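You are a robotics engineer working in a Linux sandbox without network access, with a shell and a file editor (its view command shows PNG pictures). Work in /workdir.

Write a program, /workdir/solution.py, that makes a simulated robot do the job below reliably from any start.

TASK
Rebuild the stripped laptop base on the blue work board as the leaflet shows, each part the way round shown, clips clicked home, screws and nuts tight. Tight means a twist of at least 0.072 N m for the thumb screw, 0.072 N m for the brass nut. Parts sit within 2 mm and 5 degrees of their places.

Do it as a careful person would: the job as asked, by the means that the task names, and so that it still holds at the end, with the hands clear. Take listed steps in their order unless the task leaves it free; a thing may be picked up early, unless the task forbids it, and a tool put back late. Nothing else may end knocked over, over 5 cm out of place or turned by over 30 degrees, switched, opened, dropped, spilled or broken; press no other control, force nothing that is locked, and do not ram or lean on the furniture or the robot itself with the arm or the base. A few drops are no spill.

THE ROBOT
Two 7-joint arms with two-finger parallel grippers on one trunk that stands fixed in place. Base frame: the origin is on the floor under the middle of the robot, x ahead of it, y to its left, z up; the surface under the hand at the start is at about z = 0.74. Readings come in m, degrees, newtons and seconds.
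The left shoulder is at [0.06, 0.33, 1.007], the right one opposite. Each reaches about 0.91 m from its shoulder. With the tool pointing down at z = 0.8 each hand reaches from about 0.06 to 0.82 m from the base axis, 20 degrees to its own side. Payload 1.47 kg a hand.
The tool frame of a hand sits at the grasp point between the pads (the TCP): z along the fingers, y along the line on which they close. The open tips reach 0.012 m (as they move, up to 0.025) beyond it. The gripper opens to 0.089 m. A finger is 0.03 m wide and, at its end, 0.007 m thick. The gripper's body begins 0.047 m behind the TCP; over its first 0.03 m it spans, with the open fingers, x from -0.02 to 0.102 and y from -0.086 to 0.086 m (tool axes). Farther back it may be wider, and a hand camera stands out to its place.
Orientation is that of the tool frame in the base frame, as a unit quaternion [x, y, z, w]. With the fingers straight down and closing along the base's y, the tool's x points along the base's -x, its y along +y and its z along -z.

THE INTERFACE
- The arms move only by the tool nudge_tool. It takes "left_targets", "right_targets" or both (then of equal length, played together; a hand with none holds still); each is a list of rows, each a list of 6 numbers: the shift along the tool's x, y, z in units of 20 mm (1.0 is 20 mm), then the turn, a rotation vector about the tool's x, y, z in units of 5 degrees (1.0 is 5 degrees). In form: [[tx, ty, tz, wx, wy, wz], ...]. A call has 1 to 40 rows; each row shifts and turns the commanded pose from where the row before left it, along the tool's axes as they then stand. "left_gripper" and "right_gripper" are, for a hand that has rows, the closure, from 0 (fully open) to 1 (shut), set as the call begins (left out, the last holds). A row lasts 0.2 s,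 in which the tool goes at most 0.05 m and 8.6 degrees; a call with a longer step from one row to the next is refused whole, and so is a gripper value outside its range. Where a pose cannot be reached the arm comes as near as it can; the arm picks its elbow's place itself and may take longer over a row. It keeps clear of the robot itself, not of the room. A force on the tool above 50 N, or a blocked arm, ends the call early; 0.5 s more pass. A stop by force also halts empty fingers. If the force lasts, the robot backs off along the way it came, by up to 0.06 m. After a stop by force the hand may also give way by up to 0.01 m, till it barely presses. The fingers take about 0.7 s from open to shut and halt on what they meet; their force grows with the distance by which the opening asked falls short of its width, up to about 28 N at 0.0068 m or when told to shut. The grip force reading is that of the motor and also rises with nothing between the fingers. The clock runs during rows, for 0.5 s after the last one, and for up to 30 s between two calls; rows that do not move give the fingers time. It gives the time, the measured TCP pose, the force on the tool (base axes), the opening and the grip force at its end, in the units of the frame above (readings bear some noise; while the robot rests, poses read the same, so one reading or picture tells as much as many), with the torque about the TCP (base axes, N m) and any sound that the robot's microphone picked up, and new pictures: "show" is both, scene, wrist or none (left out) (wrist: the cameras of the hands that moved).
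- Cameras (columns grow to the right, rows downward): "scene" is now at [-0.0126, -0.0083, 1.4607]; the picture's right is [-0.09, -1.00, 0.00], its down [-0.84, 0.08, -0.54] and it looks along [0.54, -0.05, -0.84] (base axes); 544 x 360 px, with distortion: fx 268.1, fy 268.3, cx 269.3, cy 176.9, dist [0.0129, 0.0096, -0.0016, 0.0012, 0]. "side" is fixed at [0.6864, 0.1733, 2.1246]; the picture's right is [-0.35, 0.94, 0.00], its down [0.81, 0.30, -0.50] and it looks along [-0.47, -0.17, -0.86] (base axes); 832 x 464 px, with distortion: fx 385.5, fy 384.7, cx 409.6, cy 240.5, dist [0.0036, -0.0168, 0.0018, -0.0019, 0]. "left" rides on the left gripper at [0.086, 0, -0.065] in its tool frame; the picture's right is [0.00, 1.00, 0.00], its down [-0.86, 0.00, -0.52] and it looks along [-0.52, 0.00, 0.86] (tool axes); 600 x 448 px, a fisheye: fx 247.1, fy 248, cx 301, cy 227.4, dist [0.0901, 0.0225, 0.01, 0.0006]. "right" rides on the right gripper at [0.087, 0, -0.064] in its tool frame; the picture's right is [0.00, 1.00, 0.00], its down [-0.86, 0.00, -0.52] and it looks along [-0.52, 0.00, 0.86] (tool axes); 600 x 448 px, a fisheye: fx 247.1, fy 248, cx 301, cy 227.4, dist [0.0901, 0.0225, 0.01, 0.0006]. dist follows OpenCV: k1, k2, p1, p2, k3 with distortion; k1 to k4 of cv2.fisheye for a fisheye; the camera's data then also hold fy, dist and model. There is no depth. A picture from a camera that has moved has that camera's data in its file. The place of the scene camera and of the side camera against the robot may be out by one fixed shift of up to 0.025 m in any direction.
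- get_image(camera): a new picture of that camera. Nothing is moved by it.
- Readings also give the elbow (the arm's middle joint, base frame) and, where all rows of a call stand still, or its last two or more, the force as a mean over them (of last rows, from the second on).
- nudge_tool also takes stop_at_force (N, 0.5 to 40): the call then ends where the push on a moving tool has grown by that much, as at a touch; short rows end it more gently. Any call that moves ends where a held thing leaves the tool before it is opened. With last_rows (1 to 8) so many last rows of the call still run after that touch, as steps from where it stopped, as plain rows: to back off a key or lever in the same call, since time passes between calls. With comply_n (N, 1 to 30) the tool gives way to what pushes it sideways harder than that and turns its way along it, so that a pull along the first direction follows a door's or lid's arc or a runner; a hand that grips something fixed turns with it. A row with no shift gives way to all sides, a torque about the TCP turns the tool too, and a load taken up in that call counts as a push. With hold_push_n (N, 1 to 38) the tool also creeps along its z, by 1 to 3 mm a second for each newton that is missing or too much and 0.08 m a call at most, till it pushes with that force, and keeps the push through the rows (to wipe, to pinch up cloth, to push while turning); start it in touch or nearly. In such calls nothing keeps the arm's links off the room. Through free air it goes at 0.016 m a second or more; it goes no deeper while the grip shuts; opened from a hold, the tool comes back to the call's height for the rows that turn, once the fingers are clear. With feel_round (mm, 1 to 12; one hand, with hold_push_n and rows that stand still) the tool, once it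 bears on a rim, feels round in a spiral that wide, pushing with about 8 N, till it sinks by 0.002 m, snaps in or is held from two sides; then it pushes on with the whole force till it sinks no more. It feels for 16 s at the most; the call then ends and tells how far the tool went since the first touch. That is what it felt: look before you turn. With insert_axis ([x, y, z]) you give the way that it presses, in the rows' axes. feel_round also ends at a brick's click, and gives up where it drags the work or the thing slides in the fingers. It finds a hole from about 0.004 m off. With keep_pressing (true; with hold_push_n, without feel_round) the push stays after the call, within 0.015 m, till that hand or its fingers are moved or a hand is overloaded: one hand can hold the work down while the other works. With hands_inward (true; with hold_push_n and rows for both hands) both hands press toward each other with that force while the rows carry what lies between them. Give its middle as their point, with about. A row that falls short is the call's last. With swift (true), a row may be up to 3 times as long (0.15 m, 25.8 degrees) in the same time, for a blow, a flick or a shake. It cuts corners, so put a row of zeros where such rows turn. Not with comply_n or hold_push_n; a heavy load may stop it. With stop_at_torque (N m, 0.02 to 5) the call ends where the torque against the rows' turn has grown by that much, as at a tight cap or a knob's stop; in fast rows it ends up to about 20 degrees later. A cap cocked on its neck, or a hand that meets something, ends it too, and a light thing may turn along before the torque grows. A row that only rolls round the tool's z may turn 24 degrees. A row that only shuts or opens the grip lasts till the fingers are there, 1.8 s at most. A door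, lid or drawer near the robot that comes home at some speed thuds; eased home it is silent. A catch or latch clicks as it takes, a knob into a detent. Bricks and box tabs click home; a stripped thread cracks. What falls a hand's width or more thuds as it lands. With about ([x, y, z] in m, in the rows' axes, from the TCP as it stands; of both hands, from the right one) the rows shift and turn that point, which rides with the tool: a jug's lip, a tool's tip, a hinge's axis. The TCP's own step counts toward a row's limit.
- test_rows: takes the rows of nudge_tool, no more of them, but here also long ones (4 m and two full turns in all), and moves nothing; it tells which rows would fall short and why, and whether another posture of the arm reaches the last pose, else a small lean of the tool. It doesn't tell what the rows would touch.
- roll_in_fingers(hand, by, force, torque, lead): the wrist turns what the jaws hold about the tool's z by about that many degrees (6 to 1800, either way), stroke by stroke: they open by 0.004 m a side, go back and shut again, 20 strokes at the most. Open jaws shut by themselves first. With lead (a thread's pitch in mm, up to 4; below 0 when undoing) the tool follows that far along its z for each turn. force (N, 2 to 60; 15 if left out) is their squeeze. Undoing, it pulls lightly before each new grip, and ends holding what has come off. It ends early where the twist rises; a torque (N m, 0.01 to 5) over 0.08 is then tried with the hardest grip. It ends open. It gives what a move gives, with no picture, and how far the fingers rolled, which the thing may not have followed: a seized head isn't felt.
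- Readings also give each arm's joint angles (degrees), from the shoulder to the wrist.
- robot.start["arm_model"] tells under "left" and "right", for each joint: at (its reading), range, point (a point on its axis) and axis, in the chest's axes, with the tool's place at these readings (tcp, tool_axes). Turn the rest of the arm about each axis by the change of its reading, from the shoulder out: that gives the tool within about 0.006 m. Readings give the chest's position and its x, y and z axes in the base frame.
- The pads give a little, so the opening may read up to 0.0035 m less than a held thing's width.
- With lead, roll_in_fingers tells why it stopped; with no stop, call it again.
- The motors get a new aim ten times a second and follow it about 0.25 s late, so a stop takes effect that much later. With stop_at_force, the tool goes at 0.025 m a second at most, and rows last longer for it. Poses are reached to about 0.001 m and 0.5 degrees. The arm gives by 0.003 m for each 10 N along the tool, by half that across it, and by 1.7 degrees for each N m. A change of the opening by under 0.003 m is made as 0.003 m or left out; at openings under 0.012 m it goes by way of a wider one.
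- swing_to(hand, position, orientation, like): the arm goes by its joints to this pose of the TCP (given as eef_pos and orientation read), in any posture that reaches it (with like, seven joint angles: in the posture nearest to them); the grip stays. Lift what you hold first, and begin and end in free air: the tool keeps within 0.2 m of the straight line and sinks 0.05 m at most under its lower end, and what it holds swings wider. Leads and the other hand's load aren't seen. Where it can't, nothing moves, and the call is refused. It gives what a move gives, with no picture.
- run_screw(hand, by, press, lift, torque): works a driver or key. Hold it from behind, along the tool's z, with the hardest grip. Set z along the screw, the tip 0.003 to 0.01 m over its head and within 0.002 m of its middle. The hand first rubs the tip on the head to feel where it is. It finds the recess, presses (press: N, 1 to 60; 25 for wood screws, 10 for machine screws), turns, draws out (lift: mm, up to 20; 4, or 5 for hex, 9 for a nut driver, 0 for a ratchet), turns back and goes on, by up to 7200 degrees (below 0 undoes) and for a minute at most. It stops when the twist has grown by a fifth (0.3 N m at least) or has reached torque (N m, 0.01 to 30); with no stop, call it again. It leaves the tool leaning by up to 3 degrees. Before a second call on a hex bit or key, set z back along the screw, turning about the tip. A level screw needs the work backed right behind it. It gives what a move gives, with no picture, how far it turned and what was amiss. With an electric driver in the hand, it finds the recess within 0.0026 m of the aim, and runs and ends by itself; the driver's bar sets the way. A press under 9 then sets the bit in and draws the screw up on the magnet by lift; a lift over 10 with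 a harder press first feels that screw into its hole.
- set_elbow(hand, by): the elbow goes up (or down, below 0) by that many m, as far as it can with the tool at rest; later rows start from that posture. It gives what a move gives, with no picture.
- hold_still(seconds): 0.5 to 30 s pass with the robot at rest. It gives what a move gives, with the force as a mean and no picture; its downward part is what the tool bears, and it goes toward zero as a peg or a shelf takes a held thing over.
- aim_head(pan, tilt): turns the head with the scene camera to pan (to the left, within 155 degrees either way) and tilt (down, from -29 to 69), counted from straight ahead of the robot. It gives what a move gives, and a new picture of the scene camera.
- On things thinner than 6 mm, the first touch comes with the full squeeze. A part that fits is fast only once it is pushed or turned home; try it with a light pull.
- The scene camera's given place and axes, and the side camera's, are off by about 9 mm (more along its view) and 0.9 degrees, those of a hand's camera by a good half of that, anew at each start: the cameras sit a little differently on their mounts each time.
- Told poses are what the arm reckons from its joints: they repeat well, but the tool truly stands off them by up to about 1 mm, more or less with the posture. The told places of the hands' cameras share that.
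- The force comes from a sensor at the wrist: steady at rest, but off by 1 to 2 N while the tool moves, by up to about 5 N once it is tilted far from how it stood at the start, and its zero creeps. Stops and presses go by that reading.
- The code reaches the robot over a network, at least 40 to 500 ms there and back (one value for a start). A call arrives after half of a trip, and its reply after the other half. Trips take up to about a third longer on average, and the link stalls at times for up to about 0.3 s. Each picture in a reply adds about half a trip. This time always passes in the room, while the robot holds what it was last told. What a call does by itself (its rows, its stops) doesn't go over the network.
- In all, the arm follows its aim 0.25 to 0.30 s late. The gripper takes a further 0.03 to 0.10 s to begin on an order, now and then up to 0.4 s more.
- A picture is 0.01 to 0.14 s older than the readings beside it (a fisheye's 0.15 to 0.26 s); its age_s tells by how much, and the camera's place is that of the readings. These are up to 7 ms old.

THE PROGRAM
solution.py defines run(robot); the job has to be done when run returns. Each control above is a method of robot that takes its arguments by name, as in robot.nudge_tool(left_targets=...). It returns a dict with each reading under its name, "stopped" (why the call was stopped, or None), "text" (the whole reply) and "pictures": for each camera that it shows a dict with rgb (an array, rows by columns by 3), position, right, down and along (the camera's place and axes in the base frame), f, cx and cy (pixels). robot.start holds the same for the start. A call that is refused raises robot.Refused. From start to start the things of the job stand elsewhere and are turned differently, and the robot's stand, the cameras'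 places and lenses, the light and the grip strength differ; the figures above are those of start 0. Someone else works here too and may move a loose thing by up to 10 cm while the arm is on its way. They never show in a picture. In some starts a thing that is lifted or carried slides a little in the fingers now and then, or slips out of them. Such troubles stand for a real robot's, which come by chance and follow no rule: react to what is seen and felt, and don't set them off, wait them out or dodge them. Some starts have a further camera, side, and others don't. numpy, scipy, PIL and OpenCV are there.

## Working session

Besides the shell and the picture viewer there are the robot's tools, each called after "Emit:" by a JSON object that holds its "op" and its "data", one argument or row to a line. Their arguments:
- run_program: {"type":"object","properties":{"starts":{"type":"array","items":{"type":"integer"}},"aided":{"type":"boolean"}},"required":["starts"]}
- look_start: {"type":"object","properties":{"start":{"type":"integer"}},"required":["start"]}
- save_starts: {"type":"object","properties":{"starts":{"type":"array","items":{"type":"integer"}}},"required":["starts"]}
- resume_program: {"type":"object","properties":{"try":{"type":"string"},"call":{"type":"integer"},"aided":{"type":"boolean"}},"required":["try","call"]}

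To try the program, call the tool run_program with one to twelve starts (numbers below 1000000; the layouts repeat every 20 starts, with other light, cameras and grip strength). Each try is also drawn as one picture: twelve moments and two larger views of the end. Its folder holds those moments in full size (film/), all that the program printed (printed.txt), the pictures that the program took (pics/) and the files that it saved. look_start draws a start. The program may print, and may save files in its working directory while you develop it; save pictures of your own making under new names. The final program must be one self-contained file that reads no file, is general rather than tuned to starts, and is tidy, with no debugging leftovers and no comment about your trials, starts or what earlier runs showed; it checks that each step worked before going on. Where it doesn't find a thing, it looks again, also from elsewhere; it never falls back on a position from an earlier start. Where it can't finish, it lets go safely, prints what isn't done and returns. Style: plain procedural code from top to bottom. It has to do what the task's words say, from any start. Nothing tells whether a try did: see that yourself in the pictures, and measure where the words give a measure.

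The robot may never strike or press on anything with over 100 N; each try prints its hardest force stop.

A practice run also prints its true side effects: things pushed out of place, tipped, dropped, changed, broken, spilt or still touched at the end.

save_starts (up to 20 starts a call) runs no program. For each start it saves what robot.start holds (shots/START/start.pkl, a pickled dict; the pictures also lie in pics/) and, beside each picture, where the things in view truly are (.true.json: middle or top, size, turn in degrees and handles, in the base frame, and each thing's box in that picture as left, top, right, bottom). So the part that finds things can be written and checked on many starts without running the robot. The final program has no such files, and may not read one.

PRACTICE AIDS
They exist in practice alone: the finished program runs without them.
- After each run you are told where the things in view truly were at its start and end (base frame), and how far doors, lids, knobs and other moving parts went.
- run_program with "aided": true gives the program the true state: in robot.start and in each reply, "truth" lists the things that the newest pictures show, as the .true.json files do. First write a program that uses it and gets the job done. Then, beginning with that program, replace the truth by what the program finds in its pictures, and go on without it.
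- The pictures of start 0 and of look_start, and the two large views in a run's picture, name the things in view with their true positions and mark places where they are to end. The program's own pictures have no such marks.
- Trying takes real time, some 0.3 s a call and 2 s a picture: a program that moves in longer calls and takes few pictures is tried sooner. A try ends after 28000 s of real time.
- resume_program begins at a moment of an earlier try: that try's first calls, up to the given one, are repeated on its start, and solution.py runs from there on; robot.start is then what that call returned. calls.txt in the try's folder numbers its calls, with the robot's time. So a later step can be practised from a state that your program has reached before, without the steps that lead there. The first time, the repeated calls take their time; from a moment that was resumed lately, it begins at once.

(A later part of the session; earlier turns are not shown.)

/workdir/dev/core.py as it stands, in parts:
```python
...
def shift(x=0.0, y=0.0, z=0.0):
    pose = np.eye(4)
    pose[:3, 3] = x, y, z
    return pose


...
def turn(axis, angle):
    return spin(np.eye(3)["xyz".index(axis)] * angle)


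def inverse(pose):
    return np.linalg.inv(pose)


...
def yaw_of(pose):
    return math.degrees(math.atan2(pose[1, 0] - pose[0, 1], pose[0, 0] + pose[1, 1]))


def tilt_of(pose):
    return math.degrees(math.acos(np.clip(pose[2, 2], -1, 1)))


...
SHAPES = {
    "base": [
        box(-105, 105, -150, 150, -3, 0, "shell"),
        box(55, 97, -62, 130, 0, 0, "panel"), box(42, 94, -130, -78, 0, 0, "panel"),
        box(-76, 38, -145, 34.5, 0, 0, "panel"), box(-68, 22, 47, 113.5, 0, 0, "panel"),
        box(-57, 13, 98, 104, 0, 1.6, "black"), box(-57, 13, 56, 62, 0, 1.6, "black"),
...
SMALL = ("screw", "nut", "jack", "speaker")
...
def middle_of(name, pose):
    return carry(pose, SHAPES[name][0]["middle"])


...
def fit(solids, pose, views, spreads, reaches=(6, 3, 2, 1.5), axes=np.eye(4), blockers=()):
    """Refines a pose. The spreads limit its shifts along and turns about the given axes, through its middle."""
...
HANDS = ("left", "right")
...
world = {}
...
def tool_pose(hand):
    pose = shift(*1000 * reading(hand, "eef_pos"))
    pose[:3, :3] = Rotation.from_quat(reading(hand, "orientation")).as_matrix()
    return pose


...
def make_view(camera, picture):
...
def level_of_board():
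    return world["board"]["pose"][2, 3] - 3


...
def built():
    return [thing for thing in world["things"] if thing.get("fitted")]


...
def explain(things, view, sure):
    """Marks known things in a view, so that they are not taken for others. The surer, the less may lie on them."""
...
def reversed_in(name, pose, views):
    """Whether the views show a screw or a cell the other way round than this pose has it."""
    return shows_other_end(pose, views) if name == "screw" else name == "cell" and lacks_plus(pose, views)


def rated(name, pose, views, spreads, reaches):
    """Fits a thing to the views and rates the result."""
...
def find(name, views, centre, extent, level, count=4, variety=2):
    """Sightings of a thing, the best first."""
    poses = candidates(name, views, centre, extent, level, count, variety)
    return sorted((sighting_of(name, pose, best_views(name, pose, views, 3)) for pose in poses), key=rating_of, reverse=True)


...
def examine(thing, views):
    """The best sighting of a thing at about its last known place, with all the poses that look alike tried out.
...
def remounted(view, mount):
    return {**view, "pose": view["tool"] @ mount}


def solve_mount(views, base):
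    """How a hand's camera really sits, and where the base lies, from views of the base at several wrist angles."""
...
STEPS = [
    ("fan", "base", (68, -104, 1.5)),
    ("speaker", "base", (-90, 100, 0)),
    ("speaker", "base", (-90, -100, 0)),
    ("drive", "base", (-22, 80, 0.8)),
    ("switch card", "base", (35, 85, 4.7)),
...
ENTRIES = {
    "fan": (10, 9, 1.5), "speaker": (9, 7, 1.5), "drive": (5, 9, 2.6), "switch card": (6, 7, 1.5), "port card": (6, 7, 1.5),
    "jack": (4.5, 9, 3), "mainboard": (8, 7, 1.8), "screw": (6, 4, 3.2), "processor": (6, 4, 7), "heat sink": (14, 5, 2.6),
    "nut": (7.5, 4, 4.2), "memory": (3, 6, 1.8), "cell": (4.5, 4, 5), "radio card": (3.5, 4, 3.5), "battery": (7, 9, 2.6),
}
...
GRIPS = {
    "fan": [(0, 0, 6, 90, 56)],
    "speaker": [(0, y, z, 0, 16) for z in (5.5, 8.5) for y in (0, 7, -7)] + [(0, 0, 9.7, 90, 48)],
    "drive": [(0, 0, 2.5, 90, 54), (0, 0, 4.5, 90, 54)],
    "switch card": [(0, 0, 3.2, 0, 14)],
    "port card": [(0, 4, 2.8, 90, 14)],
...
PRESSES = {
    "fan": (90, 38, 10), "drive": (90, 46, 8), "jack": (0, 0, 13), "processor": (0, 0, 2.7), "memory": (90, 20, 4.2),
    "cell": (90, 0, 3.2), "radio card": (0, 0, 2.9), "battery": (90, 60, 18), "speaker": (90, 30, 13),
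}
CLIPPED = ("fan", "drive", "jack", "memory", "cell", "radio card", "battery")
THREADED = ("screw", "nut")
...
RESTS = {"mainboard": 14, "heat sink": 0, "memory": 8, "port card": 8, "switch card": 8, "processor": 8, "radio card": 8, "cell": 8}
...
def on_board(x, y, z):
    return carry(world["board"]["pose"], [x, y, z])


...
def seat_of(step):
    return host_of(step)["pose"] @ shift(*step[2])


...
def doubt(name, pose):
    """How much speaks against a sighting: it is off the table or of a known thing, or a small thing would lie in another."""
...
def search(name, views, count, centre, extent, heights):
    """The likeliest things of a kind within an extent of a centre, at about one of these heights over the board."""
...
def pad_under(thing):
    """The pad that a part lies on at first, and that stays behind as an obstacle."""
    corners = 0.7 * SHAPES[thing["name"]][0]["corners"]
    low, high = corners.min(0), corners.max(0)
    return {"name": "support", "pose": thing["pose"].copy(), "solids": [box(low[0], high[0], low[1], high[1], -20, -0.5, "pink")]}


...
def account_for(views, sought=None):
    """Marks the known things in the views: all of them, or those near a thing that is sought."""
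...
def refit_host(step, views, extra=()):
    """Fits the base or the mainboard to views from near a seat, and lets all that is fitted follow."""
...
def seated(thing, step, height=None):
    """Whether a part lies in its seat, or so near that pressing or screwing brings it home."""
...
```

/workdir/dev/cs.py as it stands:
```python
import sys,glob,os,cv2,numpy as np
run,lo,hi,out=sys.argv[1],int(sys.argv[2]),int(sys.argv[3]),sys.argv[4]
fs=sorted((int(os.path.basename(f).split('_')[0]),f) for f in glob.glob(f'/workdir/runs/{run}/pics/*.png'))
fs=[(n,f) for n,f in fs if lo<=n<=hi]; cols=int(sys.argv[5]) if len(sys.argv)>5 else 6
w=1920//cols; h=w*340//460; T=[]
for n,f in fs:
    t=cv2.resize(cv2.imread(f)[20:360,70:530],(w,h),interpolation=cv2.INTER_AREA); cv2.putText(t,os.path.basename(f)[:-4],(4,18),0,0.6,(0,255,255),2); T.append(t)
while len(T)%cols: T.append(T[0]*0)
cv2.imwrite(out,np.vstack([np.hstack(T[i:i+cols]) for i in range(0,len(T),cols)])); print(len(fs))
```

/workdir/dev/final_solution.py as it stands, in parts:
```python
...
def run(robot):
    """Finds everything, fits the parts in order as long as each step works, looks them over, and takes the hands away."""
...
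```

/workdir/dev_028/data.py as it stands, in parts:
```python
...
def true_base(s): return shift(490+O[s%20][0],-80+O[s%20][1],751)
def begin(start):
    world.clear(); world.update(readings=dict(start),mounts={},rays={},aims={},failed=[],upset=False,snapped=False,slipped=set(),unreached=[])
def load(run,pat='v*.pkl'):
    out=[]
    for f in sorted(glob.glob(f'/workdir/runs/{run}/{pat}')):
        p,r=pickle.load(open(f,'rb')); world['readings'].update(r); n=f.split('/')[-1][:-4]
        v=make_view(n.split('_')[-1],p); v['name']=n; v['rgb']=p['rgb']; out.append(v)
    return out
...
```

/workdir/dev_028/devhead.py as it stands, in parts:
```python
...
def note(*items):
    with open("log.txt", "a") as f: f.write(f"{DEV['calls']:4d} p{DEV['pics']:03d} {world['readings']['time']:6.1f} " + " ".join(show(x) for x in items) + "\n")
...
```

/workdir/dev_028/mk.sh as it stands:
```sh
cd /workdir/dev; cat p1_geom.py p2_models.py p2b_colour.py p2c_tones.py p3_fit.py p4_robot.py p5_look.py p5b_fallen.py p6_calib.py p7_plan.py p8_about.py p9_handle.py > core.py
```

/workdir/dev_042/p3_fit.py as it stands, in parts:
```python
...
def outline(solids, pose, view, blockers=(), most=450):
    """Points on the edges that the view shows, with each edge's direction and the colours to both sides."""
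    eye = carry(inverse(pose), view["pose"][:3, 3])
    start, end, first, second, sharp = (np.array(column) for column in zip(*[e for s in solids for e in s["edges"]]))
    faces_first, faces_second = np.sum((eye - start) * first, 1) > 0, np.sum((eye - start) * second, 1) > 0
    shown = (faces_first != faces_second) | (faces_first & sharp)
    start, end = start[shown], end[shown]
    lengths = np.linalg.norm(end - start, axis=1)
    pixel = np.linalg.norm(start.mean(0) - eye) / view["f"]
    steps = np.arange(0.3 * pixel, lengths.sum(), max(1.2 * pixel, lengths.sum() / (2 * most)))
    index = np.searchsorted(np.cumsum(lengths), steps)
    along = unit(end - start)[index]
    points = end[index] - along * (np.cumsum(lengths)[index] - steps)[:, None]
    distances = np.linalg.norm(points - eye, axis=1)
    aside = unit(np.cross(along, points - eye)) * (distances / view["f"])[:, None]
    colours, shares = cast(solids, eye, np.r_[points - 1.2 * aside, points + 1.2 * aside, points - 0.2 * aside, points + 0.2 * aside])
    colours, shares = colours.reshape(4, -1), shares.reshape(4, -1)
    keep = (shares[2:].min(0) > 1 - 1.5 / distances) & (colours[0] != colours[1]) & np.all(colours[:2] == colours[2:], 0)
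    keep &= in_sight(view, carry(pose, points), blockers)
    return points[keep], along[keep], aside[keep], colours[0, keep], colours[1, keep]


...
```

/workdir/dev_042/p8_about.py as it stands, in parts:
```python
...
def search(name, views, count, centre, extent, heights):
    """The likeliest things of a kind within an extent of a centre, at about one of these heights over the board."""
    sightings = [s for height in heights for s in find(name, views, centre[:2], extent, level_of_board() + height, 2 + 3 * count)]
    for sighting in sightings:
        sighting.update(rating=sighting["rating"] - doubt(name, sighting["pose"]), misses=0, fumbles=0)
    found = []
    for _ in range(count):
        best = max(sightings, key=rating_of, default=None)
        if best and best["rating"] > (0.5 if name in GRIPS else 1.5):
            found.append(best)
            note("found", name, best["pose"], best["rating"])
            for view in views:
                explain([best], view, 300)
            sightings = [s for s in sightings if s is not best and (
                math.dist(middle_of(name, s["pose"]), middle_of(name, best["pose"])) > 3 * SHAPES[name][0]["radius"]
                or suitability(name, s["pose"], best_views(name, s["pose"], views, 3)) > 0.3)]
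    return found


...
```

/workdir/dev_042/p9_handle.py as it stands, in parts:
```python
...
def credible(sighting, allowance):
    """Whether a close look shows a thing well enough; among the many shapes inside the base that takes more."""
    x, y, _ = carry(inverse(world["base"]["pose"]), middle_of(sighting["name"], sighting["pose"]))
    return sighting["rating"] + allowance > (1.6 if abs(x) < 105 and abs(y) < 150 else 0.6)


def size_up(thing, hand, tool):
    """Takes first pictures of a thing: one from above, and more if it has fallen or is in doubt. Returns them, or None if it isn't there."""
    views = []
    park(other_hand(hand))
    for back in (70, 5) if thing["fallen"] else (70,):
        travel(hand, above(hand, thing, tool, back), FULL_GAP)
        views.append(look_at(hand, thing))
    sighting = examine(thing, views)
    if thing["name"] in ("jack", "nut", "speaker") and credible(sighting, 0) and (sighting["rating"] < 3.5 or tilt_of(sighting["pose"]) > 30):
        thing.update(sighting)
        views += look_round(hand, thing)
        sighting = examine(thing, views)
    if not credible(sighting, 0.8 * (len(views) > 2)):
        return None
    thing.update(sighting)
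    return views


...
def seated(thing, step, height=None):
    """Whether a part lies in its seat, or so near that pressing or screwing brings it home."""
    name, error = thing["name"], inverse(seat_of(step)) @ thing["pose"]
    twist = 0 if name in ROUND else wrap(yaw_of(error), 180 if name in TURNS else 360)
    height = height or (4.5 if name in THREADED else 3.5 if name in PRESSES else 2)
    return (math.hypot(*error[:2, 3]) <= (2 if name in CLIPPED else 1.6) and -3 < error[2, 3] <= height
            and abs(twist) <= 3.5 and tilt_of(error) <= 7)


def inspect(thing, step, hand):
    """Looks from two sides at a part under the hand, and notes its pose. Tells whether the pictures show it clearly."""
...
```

```bash
cd /workdir/dev && cat > rpl.py <<'EOF'
import pickle,json,glob,os,sys,time
import core; from core import *
core.note=lambda *a:None
import data
told={}; RUN=[None]
def view(n,h,gap=88.8):
    f=f'/workdir/runs/{RUN[0]}/pics/{n:03d}_{h}'
    j=json.load(open(f+'.json')); j['rgb']=cv2.imread(f+'.png')[...,::-1]
    P=shift(*1000*np.array(j['position'])); P[:3,:3]=np.array([j['right'],j['down'],j['along']]).T
    T=P@inverse(told[h])
    world['readings'].update({f'{h}_eef_pos':T[:3,3]/1000,f'{h}_orientation':Rotation.from_matrix(T[:3,:3]).as_quat(),f'{h}_finger_gap':gap/1000})
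    return make_view(h,j)
def pics(h=None):
    return sorted((int(b.split('_')[0]),b.split('_')[1][:-4]) for b in map(os.path.basename,glob.glob(f'/workdir/runs/{RUN[0]}/pics/*.png')) if not b.startswith('000') and (h is None or h in b))
def setup(run):
    RUN[0]=run; s=int(run.split('start')[1])
    start=pickle.load(open(f'/workdir/shots/{s}/start.pkl','rb')); data.begin(start)
    for h in HANDS:
        make_view(h,start['pictures'][h]); told[h]=world['mounts'][h].copy()
    base=data.true_base(s); wide=[]
    for h in HANDS:
        views=[view(n,h,g) for (n,_),g in zip(pics(h),(88.8,88.8,0,0,0))]
        world['board']={'name':'board','pose':base}; world['base']={'name':'base','pose':base,'fitted':True,'fallen':False}; world['things']=[world['base']]
        b=fit(SHAPES['base'],base,views[:2],[9,9,9,.1,.1,2],(12,6,3,2))[0]
        m,b,a=solve_mount(views,b); rise=751-b[2,3]
        world['mounts'][h]=shift(0,0,-rise)@m; wide+=[remounted(v,world['mounts'][h]) for v in views[:2]]
    b=shift(0,0,rise)@b
    world['base']['pose']=b; world['board']['pose']=b.copy()
    world.update(failed=[],unreached=[],doubts=[],upset=False,snapped=False)
    return wide+[view(n,h) for n,h in pics()[10:22]]
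def fitted(k):
    for st in STEPS[:k]:
        world['things'].append({'name':st[0],'pose':seat_of(st),'fitted':True,'fallen':False,'misses':0,'fumbles':0,'rating':5,'agreement':.7,'step':st})
def show(p): return f'{p[:3,3].round(1)} yaw {yaw_of(p):.1f} tilt {tilt_of(p):.1f}'
EOF
cat > r325.py <<'EOF'
from rpl import *
setup('042_start325'); fitted(18); st=STEPS[18]
print(st, PRESSES['battery'], ENTRIES['battery'], CLIPPED)
for n in (896,902,914): view(n,'left'); print(n, show(tool_pose('left')))
for pair in ((902,904),(906,908),(926,928),(950,952)):
    thing={'name':'battery','pose':seat_of(st),'fallen':False}
    world['things'].append(thing)
    views=[account_for([view(n,'left',g)],thing)[0] for n,g in zip(pair,(50,88.8))]
    b0=world['base']['pose'].copy()
    refit_host(st,views,[(SHAPES['battery'],thing['pose'])])
    s=rated('battery',thing['pose'],views,[2,2,2,2,2,3],(8,4,2,1.5))
    thing['pose']=s['pose']
    print(pair,'base',show(inverse(b0)@world['base']['pose']),'| batt',show(inverse(seat_of(st))@s['pose']),round(s['agreement'],2),round(s['rating'],2),reversed_in('battery',s['pose'],views),seated(thing,st))
    world['things'].pop()
EOF
sleep 20; ls ../shots/325 ../shots/324; python r325.py
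```

```text
../shots/324:
pics
start.pkl

../shots/325:
pics
start.pkl
('battery', 'base', (76, 34, 0)) (90, 60, 18) (7, 9, 2.6) ('fan', 'drive', 'jack', 'memory', 'cell', 'radio card', 'battery')
896 [614.4 104.5 796.4] yaw -124.6 tilt 179.7
902 [616.1 103.8 804.9] yaw -136.6 tilt 179.2
914 [615.9 103.1 782.6] yaw -73.8 tilt 179.4
(902, 904) base [0.8 0.4 0.5] yaw -0.3 tilt 0.1 | batt [ 0.7  0.1 -0.6] yaw 0.1 tilt 1.3 0.69 4.84 False True
(906, 908) base [ 0.2 -0.1  0.2] yaw 0.0 tilt 0.1 | batt [ 0.6 -0.1 -1. ] yaw 0.1 tilt 1.2 0.7 4.85 False True
(926, 928) base [0.2 0.9 0.1] yaw 0.1 tilt 0.1 | batt [ 0.5 -0.  -0.8] yaw 0.1 tilt 1.1 0.72 4.95 False True
(950, 952) base [ 1.5  0.4 -0.1] yaw 0.3 tilt 0.0 | batt [ 1.4 -0.9  4.5] yaw -0.4 tilt 3.2 0.72 4.83 False False
```

```bash
cd /workdir/dev && cat > r324.py <<'EOF'
from rpl import *
views=setup('042_start324')
for v in views: v.pop('usual',None)
world["board"]["pose"] = fit(SHAPES["board"], world["board"]["pose"], views, [2, 2, 0.01, 0.01, 0.01, 0.5], (5, 3, 2, 1.5))[0]
for v in views: explain([world["base"]], v, 3000)
for name in ("mainboard", "battery", "drive", "fan", "heat sink", "foam", "memory", "port card", "switch card","processor", "radio card", "cell", "speaker", "nut", "jack", "sticker", "screw", "pad"):
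    count = max(1, sum(step[0] == name for step in STEPS))
    if name in ('jack','screw'):
        for s in find(name,views,on_board(-45,0,0)[:2],(190,510),level_of_board(),2+3*count): print('   cand',name,show(s['pose']),round(s['rating'],2),round(s['agreement'],2),doubt(name,s['pose']))
        if name=='jack': pickle.dump(({k:v for k,v in world.items() if k!='robot'},views,told),open('/tmp/w324.pkl','wb'))
    found = search(name, views, count, on_board(-45, 0, 0), (190, 510), [RESTS.get(name, 0)])
    world["things"] += found + [pad_under(thing) for thing in found if name in RESTS]
    for s in found: print(name,show(s['pose']),round(s['rating'],2),round(s['agreement'],2),flush=True)
pickle.dump(({k:v for k,v in world.items() if k!='robot'},told),open('/tmp/w324b.pkl','wb'))
EOF
python cs.py 042_start324 428 600 /tmp/b.png 8; time python r324.py
```

```text
61
mainboard [ 508.1 -220.   761.8] yaw 0.1 tilt 0.1 4.25 0.58
battery [541.7 359.4 747.2] yaw 0.3 tilt 1.1 3.96 0.66
drive [459.8 284.3 746.5] yaw 0.2 tilt 0.4 5.46 0.77
fan [ 302.9 -346.2  747.7] yaw 116.9 tilt 0.6 5.48 0.8
heat sink [ 290.7 -172.3  764.5] yaw 7.8 tilt 1.2 4.9 0.62
foam [300.8 365.  747.1] yaw -179.7 tilt 2.5 5.35 0.67
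memory [284.   85.6 755.4] yaw 0.3 tilt 1.2 5.19 0.8
memory [284.1 187.4 755.4] yaw 0.1 tilt 0.8 4.68 0.74
port card [374.1 274.3 756. ] yaw 0.1 tilt 0.0 4.96 0.74
switch card [367.6 414.3 756.3] yaw 179.4 tilt 1.8 4.98 0.68
processor [284.5  -2.5 756.2] yaw -0.3 tilt 0.6 6.24 0.86
radio card [284.6 -68.2 756.6] yaw 0.1 tilt 1.6 4.63 0.77
cell [290.4 269.  757.2] yaw -92.2 tilt 9.8 6.21 0.82
speaker [252.7 326.  747.9] yaw 132.0 tilt 0.4 4.86 0.8
speaker [264.8 412.4 748.9] yaw 141.3 tilt 0.9 4.04 0.71
nut [249.7 -70.3 748.2] yaw -43.2 tilt 0.5 5.87 0.93
nut [ 433.9 -358.6  748. ] yaw -142.4 tilt 2.4 5.31 0.82
   cand jack [ 201.6 -372.7  746.2] yaw 176.0 tilt 80.9 2.2 0.52 10
   cand jack [ 189.1 -369.8  748.2] yaw 176.6 tilt 99.0 0.84 0.34 10
   cand jack [ 194.3 -369.9  752.8] yaw 22.3 tilt 179.0 0.75 0.42 10
   cand jack [ 201.4 -372.3  746.6] yaw 1.2 tilt 83.1 0.46 0.41 10
   cand jack [335.7 358.1 760.7] yaw 40.7 tilt 178.2 0.44 0.21 0.0
   cand jack [402.8 477.6 761.4] yaw 114.8 tilt 177.1 0.34 0.25 0.0
   cand jack [341.2 350.8 754.7] yaw -32.9 tilt 78.5 0.26 0.24 0.0
   cand jack [407.1 476.5 761. ] yaw 22.0 tilt 176.5 0.17 0.24 0.0
   cand jack [401.3 471.1 755.3] yaw 48.1 tilt 89.4 0.12 0.19 0.0
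   cand jack [336.3 353.7 755.7] yaw 115.8 tilt 83.0 0.02 0.18 0.0
   cand jack [336.9 362.4 748.1] yaw 31.2 tilt 3.0 -0.08 0.12 0.0
   cand jack [342.2 354.8 754.6] yaw -23.9 tilt 90.4 -0.1 0.21 0.0
   cand jack [349.2 361.5 754.2] yaw -146.9 tilt 89.3 -0.16 0.19 0.0
   cand jack [343.8 358.4 760.7] yaw 32.6 tilt 177.9 -0.23 0.19 0.0
   cand jack [404.3 483.2 748.9] yaw -1.9 tilt 2.5 -0.23 0.13 0.0
   cand jack [334.9 358.  756. ] yaw -114.7 tilt 87.6 -0.27 0.19 0.0
   cand jack [402.4 472.7 754.7] yaw 179.8 tilt 84.0 -0.29 0.2 0.0
   cand jack [396.3 479.9 756.8] yaw 81.4 tilt 92.4 -0.37 0.15 0.0
   cand jack [408.2 477.7 757. ] yaw 80.2 tilt 93.7 -0.4 0.21 0.0
   cand jack [334.7 357.7 755.3] yaw -27.2 tilt 88.3 -0.43 0.17 0.0
   cand jack [402.4 484.7 756.4] yaw -179.0 tilt 88.6 -0.48 0.17 0.0
   cand jack [338.  355.  754.5] yaw -153.2 tilt 91.0 -0.57 0.18 0.0
   cand jack [347.1 363.3 757.9] yaw -22.6 tilt 99.9 -0.58 0.13 0.0
   cand jack [410.4 480.3 755.4] yaw 39.5 tilt 90.4 -0.62 0.15 0.0
   cand jack [ 190.6 -369.5  748. ] yaw 7.3 tilt 100.8 -0.66 0.32 10
   cand jack [335.5 356.7 748.1] yaw 160.0 tilt 2.2 -0.69 0.13 0.0
   cand jack [407.4 476.2 748.4] yaw -129.3 tilt 2.4 -0.72 0.11 0.0
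   cand jack [ 193.8 -365.1  747.9] yaw -92.4 tilt 89.7 -0.8 0.32 10
   cand jack [561.3  44.7 748.1] yaw 11.0 tilt 1.0 -1.15 0.06 0.0
   cand jack [555.4  44.3 756.1] yaw 95.2 tilt 89.4 -1.17 0.11 0.0
sticker [252.  450.2 747.6] yaw 0.2 tilt 11.2 4.79 0.7
   cand screw [337.9 355.9 753.7] yaw 69.0 tilt 82.5 6.52 0.68 0.0
   cand screw [410.6 477.3 753.7] yaw 132.4 tilt 90.2 6.5 0.62 0.0
   cand screw [339.6 360.4 759.6] yaw 123.4 tilt 174.6 3.34 0.49 0.0
   cand screw [340.3 361.8 759.5] yaw -95.6 tilt 168.4 3.13 0.47 0.0
   cand screw [406.2 481.9 761. ] yaw 14.2 tilt 173.2 2.88 0.48 0.0
   cand screw [406.  481.8 760.8] yaw 64.9 tilt 172.7 2.76 0.48 0.0
   cand screw [406.8 484.4 755.6] yaw -96.5 tilt 89.8 2.74 0.42 0.0
   cand screw [337.4 365.5 754.5] yaw -58.2 tilt 98.6 2.74 0.44 0.0
   cand screw [190.6 394.2 746.5] yaw -2.0 tilt 95.5 1.74 0.37 10
   cand screw [190.5 356.8 746.2] yaw -4.6 tilt 91.2 1.64 0.41 10
   cand screw [190.6 307.7 746.4] yaw -3.6 tilt 95.0 1.31 0.34 10
   cand screw [190.8 335.9 746.5] yaw -1.1 tilt 95.7 1.01 0.3 10
   cand screw [196.3 318.5 749.7] yaw -167.4 tilt 175.9 -0.02 0.25 10
   cand screw [196.5 321.5 749.6] yaw -173.4 tilt 179.7 -0.12 0.25 10
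   cand screw [196.2 383.5 749.6] yaw -52.9 tilt 179.9 -0.21 0.28 10
   cand screw [199.5 582.9 749.4] yaw -90.3 tilt 177.1 -1.02 0.36 10
screw [337.9 355.9 753.7] yaw 69.0 tilt 82.5 6.52 0.68
screw [410.6 477.3 753.7] yaw 132.4 tilt 90.2 6.5 0.62
pad [ 316.7 -155.2  746. ] yaw -0.5 tilt 4.4 4.22 0.53
real	1m10.953s
user	1m18.709s
sys	0m1.746s
```

View /tmp/b.png

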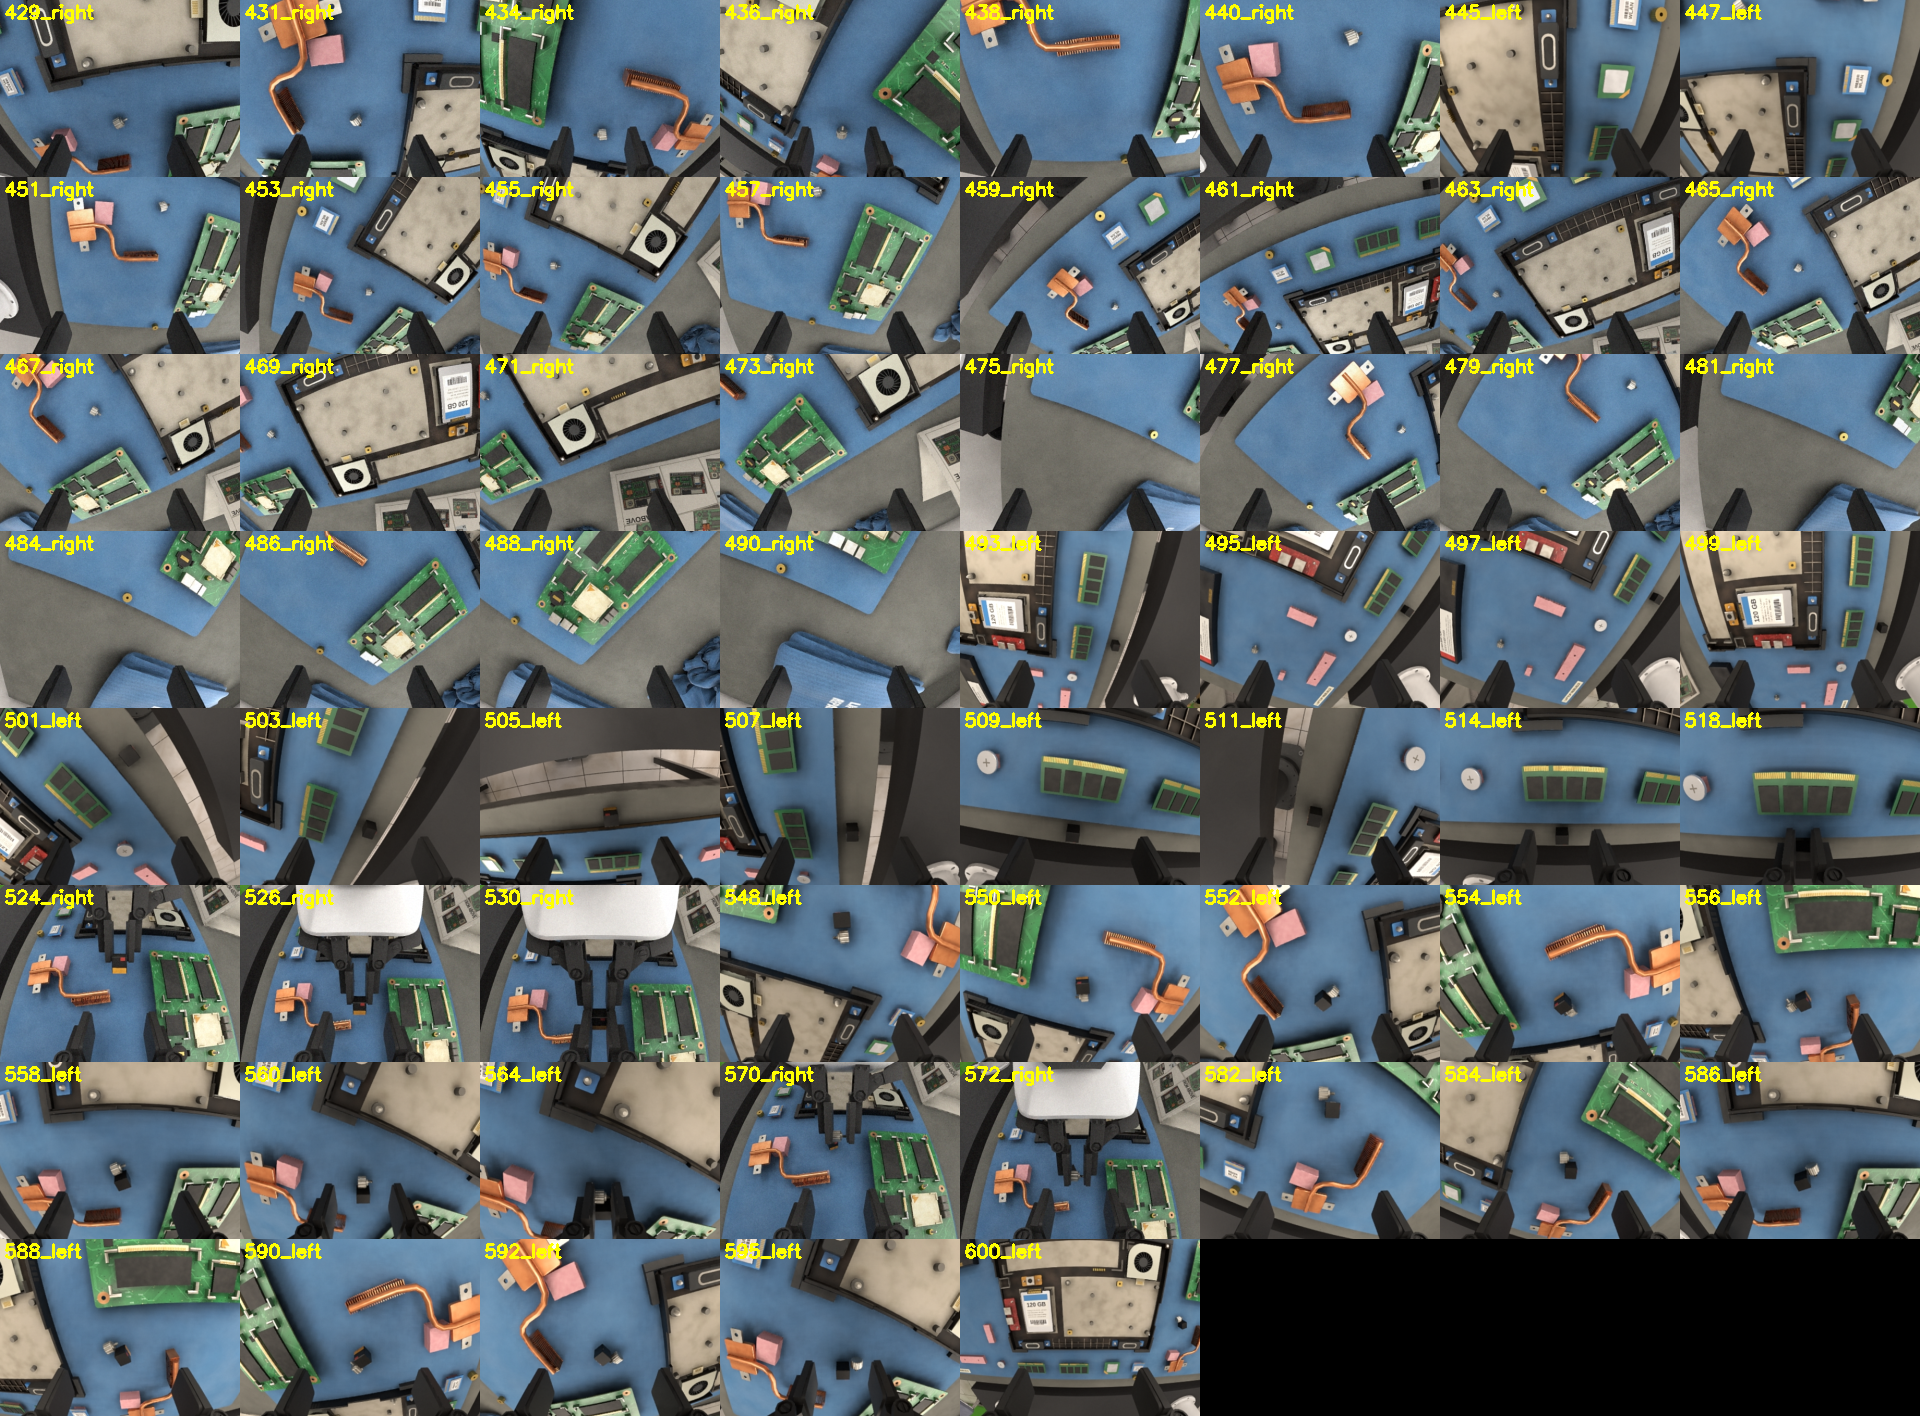

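```bash
cd /workdir/dev && sed -n 11,22p p4_robot.py; grep -n "^SMALL\|^GRIPS\|^RESTS\|^ROUND" core.py | cut -c1-160; sed -n '/^def candidates/,/^def /p' p5_look.py | grep -v "^$" | head -50; sed -n '/^def explain/,/^def /p' p5_look.py | grep -v "^$" | head -24; sed -n '/^def all_but/,/^$/p' core.py; grep -n "seated(\|search(" p*.py | cut -c1-150
cat > r325b.py <<'EOF'
from rpl import *
setup('042_start325'); fitted(18); st=STEPS[18]
b0=world['base']['pose'].copy()
V={n:view(n,'left',g) for n,g in ((894,42),(896,42),(902,50),(904,88.8),(926,70),(928,88.8))}
for n,h in ((881,'right'),):
    v=view(n,h); print('overview',show(inverse(b0)@fit(SHAPES['base'],b0,[v],[3,3,1,.3,.3,1],(4,2,1.5))[0]))
for d in ((0,0,0),(-1.5,0,0),(-1.5,1.5,0),(1.5,0,0),(0,0,.6),(0,0,-.6)):
    p=b0@shift(d[0],d[1],0)@turn('z',d[2]); out=[]
    for pair in ((902,904),(926,928)):
        bl=[(SHAPES[t['name']],t['pose']) for t in built() if t['name']!='base']+[(SHAPES['battery'],seat_of(st))]
        p,a=fit(SHAPES['base'],p,[V[n] for n in pair],[2,2,0.6,0.15,0.15,0.6],(6,3,2,1.5),blockers=bl)
        out.append(show(inverse(b0)@p)+f' {a:.2f}')
    print(d,out)
EOF
python r325b.py
```

```text
def ask(control, **arguments):
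    """Makes a call and keeps its readings. A call that is refused counts as stopped."""
    try:
        reply = getattr(world["robot"], control)(**arguments)
    except world["robot"].Refused as refusal:
        reply = {**world["robot"].hold_still(seconds=0.5), "stopped": "refused", "text": f"stopped: {refusal}"}
    world["readings"].update(reply)
    world["snapped"] |= bool(re.search("heard:.*(snap|click)", reply["text"]))
    world["slipped"].update(re.findall(r"\((\w+) hand\): the held thing left the tool", reply["text"]))
    world["aims"].pop(arguments.get("hand"), None)
    return reply

289:ROUND = ("screw", "nut", "cell")
290:SMALL = ("screw", "nut", "jack", "speaker")
1294:GRIPS = {
1333:RESTS = {"mainboard": 14, "heat sink": 0, "memory": 8, "port card": 8, "switch card": 8, "processor": 8, "radio card": 8, "cell": 8}
def candidates(name, views, centre, extent, level, count, variety=2):
    """The likeliest rough poses of a thing that lies at about this level, within an extent of the centre.
    For each way of lying it gives up to count poses, and up to variety of them at any one spot."""
    poses = []
    for lie in LIES.get(name, [np.eye(4)]) + FALLEN_LIES.get(name, []) * world["upset"]:
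        pattern = stencil(name, lie)
        step = min(max(2.5, pattern["size"][0] / 6), 6 if name == "heat sink" else 30)
        steps = np.array([step, step, min(30, math.degrees(2.2 * step / pattern["size"][1]))])
        x, y = np.meshgrid(*[np.arange(-e, e + step / 2, step) + c for c, e in zip(centre, extent)])
        points = np.c_[x.ravel(), y.ravel(), np.full(x.size, level + 5)]
        costs = view_costs(views, points)
        found, refined = [], []
        for number, view in enumerate(views):
            mine = points[(costs.argmin(0) == number) & (costs.min(0) < 1e4)]
            spots = mine[:, None] + np.array([(u, v, 0) for u in (-1, 0, 1) for v in (-1, 0, 1)]) * step * 1.2
            marks = np.max([evidence(view, *pixels_at(view, spots), c) for c in set(pattern["colours"])], 0)
            mine = mine[np.mean(marks > -0.3, 1) > 0.4]
            places = np.array([(*point[:2], yaw) for point in mine for yaw in np.arange(0, 360, steps[2])]).reshape(-1, 3)
            if len(places):
                ratings = np.concatenate([rate_places(pattern, places[i:i + 2000], view, level) for i in range(0, len(places), 2000)])
                found += [(ratings[i], places[i], view) for i in np.argsort(-ratings)[:1000] if ratings[i] > -0.6]
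        for rating, place, view in best_apart(name, found, pattern["size"][1], 3 * count + 3, variety + 1):
            for share in 0.5 ** np.arange(1, math.log2(step) + 1):
                trials = place + share * steps * (np.indices((5, 5, 3)).reshape(3, -1).T - [2, 2, 1])
                ratings = rate_places(pattern, trials, view, level)
                rating, place = ratings.max(), trials[ratings.argmax()]
            refined.append((rating, place, view))
        for _, place, _ in best_apart(name, refined, pattern["size"][1], count, variety):
            poses.append(shift(*place[:2], level) @ turn("z", place[2]) @ pattern["lie"])
    return poses
def tumbled(thing, views, count):
def explain(things, view, sure):
    """Marks known things in a view, so that they are not taken for others. The surer, the less may lie on them."""
    usual = usual_of(view)
    nearest, shown = np.full(usual.shape, np.inf), np.full(usual.shape, -1)
    for thing in things:
        rows, columns, colours, distances = covered(solids_of(thing), thing["pose"], view, 2)
        front = distances < nearest[rows, columns]
        nearest[rows[front], columns[front]], shown[rows[front], columns[front]] = distances[front], colours[front]
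    usual[(cv2.dilate(np.uint8(shown >= 0), np.ones((2, 2))) > 0) & (usual > 0)] = sure
    for colour in np.unique(shown[shown >= 0]):
        mask = (cv2.dilate(np.uint8(shown == colour), np.ones((5, 5))) > 0) & (usual > 0)
        usual[mask] = np.maximum(usual[mask], colour_density(view["tones"][mask], colour) + sure)
def evidence(view, rows, columns, colours):
def all_but(thing):
    return [other for other in world["things"] if other is not thing]

p4_robot.py:18:    world["snapped"] |= bool(re.search("heard:.*(snap|click)", reply["text"]))
p4_robot.py:93:        row = min(int(re.search(r"stopped in row (\d+)", text)[1]), len(poses) - 1)
p8_about.py:162:def search(name, views, count, centre, extent, heights):
p8_about.py:211:        found = search(name, views, count, on_board(-45, 0, 0), (190, 510), [RESTS.get(name, 0)])
p8_about.py:273:        found = search(name, survey_round(centre), 2, centre, (125, 140), (0, 10))
p9_handle.py:379:def seated(thing, step, height=None):
p9_handle.py:511:        rolled = re.search(r"fingers rolled: (-?[\d.]+)", text)
p9_handle.py:550:        if not (inspect(thing, step, nearer) and seated(thing, step) or fast):
p9_handle.py:559:    if not (fast and name in THREADED or inspect(thing, step, hand) and seated(thing, step)):
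p9_handle.py:566:        thing["loose_in_seat"] = not (world["snapped"] or fast and seated(thing, step, 1))
p9_handle.py:567:    elif name in PRESSES and not seated(thing, step, 1):
p9_handle.py:569:        thing["loose_in_seat"] = not (inspect(thing, step, hand) and seated(thing, step, 1.6))
p9_handle.py:577:    return thing["fast"] or seated(thing, step) and not loose
p9_handle.py:643:            if not (inspect(thing, step, hand) and seated(thing, step)):
overview [ 0.8 -0.3  0.2] yaw -0.0 tilt 0.1
(0, 0, 0) ['[0.8 0.4 0.5] yaw -0.3 tilt 0.1 0.46', '[1.2 1.2 0.8] yaw -0.2 tilt 0.1 0.48']
(-1.5, 0, 0) ['[-0.5  0.5  0.2] yaw 0.1 tilt 0.0 0.44', '[-0.3  1.1  0.3] yaw 0.2 tilt 0.0 0.43']
(-1.5, 1.5, 0) ['[-0.   0.5  0.3] yaw -0.1 tilt 0.0 0.45', '[1.2 1.2 0.7] yaw -0.2 tilt 0.1 0.47']
(1.5, 0, 0) ['[0.8 0.4 0.5] yaw -0.3 tilt 0.1 0.47', '[1.3 1.2 0.8] yaw -0.2 tilt 0.2 0.49']
(0, 0, 0.6) ['[-0.2  0.5  0.3] yaw 0.0 tilt 0.0 0.43', '[0.1 1.2 0.4] yaw 0.0 tilt 0.1 0.40']
(0, 0, -0.6) ['[0.8 0.4 0.5] yaw -0.3 tilt 0.1 0.46', '[1.2 1.2 0.8] yaw -0.2 tilt 0.1 0.48']
```

```bash
cd /workdir/dev && python - <<'EOF'
def rep(f,a,b):
    s=open(f).read(); assert s.count(a)==1,(f,a,s.count(a)); open(f,'w').write(s.replace(a,b))
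rep('p9_handle.py','''def seated(thing, step, height=None):
    """Whether a part lies in its seat, or so near that pressing or screwing brings it home."""
    name, error = thing["name"], inverse(seat_of(step)) @ thing["pose"]
''','''def seated(thing, step, height=None, fast=False):
    """Whether a part lies in its seat, or so near that pressing or screwing brings it home.

    The pictures need not agree so closely if its clip has clicked, or holds it fast."""
    name, error = thing["name"], inverse(seat_of(step)) @ thing["pose"]
    slack = 2.5 if name in CLIPPED and (fast or world["snapped"]) else 0
''')
rep('p9_handle.py','''<= (2 if name in CLIPPED else 1.6) and -3 < error[2, 3] <= height''','''<= (2 if name in CLIPPED else 1.6) + slack and -3 - slack < error[2, 3] <= height''')
rep('p9_handle.py','''inspect(thing, step, hand) and seated(thing, step)):
        return False
    if name in THREADED:''','''inspect(thing, step, hand) and seated(thing, step, fast=fast)):
        return False
    if name in THREADED:''')
rep('p9_handle.py','''fast and seated(thing, step, 1))''','''fast and seated(thing, step, 1, fast))''')
rep('p9_handle.py','''def size_up(thing, hand, tool):''','''def mistaken(sighting, views):
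    """Whether a weak sighting of a small part is clearly one of another kind. If so, that one is noted."""
    if sighting["name"] not in SMALL or sighting["rating"] > 2.5:
        return False
    middle = middle_of(sighting["name"], sighting["pose"])
    others = [other for name in SMALL if name != sighting["name"] for other in find(name, views, middle[:2], (8, 8), level_of_board(), 2)]
    others = [other for other in others if math.dist(middle_of(other["name"], other["pose"]), middle) < 8]
    other = max(others, key=rating_of, default=sighting)
    note("rival", sighting["name"], sighting["rating"], other["name"], other["rating"])
    if other["rating"] < max(4, sighting["rating"] + 2.5):
        return False
    if not doubt(other["name"], other["pose"]) > 5:
        world["things"].append({**other, "misses": 0, "fumbles": 0})
    return True


def size_up(thing, hand, tool):''')
rep('p9_handle.py','''    if not credible(sighting, 0.8 * (len(views) > 2)):''','''    if mistaken(sighting, views) or not credible(sighting, 0.8 * (len(views) > 2)):''')
rep('p9_handle.py','''    if not doubt(other["name"], other["pose"]) > 5:''','''    if doubt(other["name"], other["pose"]) < 5:''')
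rep('p8_about.py','''def search(name, views, count, centre, extent, heights):
    """The likeliest things of a kind within an extent of a centre, at about one of these heights over the board."""''','''def search(name, views, count, centre, extent, heights, least=0.5):
    """The likeliest things of a kind within an extent of a centre, at about one of these heights over the board."""''')
rep('p8_about.py','''best["rating"] > (0.5 if name in GRIPS else 1.5):''','''best["rating"] > max(least, 0 if name in GRIPS else 1.5):''')
rep('p3_fit.py','''    start, end = start[shown], end[shown]
''','''    if shown.any():
        start, end = start[shown], end[shown]
''')
EOF
sed -n '/^def take_stock/,/^def account_for/p' p8_about.py | tail -16; cat > r324b.py <<'EOF'
from rpl import *
import rpl
w,t=pickle.load(open('/tmp/w324b.pkl','rb')); world.update(w); told.update(t); RUN[0]='042_start324'
core.note=lambda *a:print('   ',*a) if a[0]=='rival' else None
world['things']=[t for t in world['things'] if t['name']!='screw']
def trial(tag,name,p,ns,h):
    thing={'name':name,'pose':p,'fallen':True,'misses':0,'fumbles':0,'rating':2}; keep=list(world['things']); world['things'].append(thing)
    views=[account_for([view(n,h)],thing)[0] for n in ns]
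    s=examine(thing,views); t0=time.time()
    print(tag,show(s['pose']),round(s['rating'],2),mistaken(s,views),round(time.time()-t0,1),len(world['things'])-len(keep)-1,flush=True); world['things']=keep
trial('screw as jack 1','jack',shift(408,479,747),(214,),'left')
trial('screw as jack 5','jack',shift(408,479,747),(214,217,219,221,223),'left')
trial('screw as jack moved','jack',shift(405,-143,747),(271,273,276,278,280,282),'left')
trial('real jack 2','jack',shift(223,189,741),(501,503),'left')
trial('real jack 6','jack',shift(223,189,741),(501,503,505,507,509,511),'left')
trial('real jack by screw','jack',shift(399,-151,747),(548,550,552,554,556,558),'left')
EOF
sh mk.sh; python r324b.py
```

```text
        views += wide
    views += survey_ends()
    for view in views:
        view.pop("usual", None)
    world["board"]["pose"] = fit(SHAPES["board"], world["board"]["pose"], views, [2, 2, 0.01, 0.01, 0.01, 0.5], (5, 3, 2, 1.5))[0]
    for view in views:
        explain([world["base"]], view, 3000)
    for name in ("mainboard", "battery", "drive", "fan", "heat sink", "foam", "memory", "port card", "switch card",
                 "processor", "radio card", "cell", "speaker", "nut", "jack", "sticker", "screw", "pad"):
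        count = max(1, sum(step[0] == name for step in STEPS))
        found = search(name, views, count, on_board(-45, 0, 0), (190, 510), [RESTS.get(name, 0)])
        world["things"] += found + [pad_under(thing) for thing in found if name in RESTS]
    return True


def account_for(views, sought=None):
    rival jack 1.9705403210804109 screw 7.6866044748237705
screw as jack 1 [403.3 473.8 754.8] yaw -46.1 tilt 90.0 1.97 True 0.3 1
    rival jack -0.019628775803803067 screw 6.650396650552096
screw as jack 5 [411.8 480.5 761.8] yaw 17.3 tilt 180.0 -0.02 True 0.7 1
    rival jack -0.04205458148312036 screw 6.488499583955343
screw as jack moved [ 393.7 -143.8  760.5] yaw 49.6 tilt 180.0 -0.04 True 0.5 1
real jack 2 [229.3 189.6 747. ] yaw 92.5 tilt 90.0 3.75 False 0.0 0
real jack 6 [229.3 189.1 747.7] yaw 91.3 tilt 90.0 3.68 False 0.0 0
real jack by screw [ 395.5 -144.3  755.9] yaw -156.8 tilt 90.0 4.34 False 0.0 0
```

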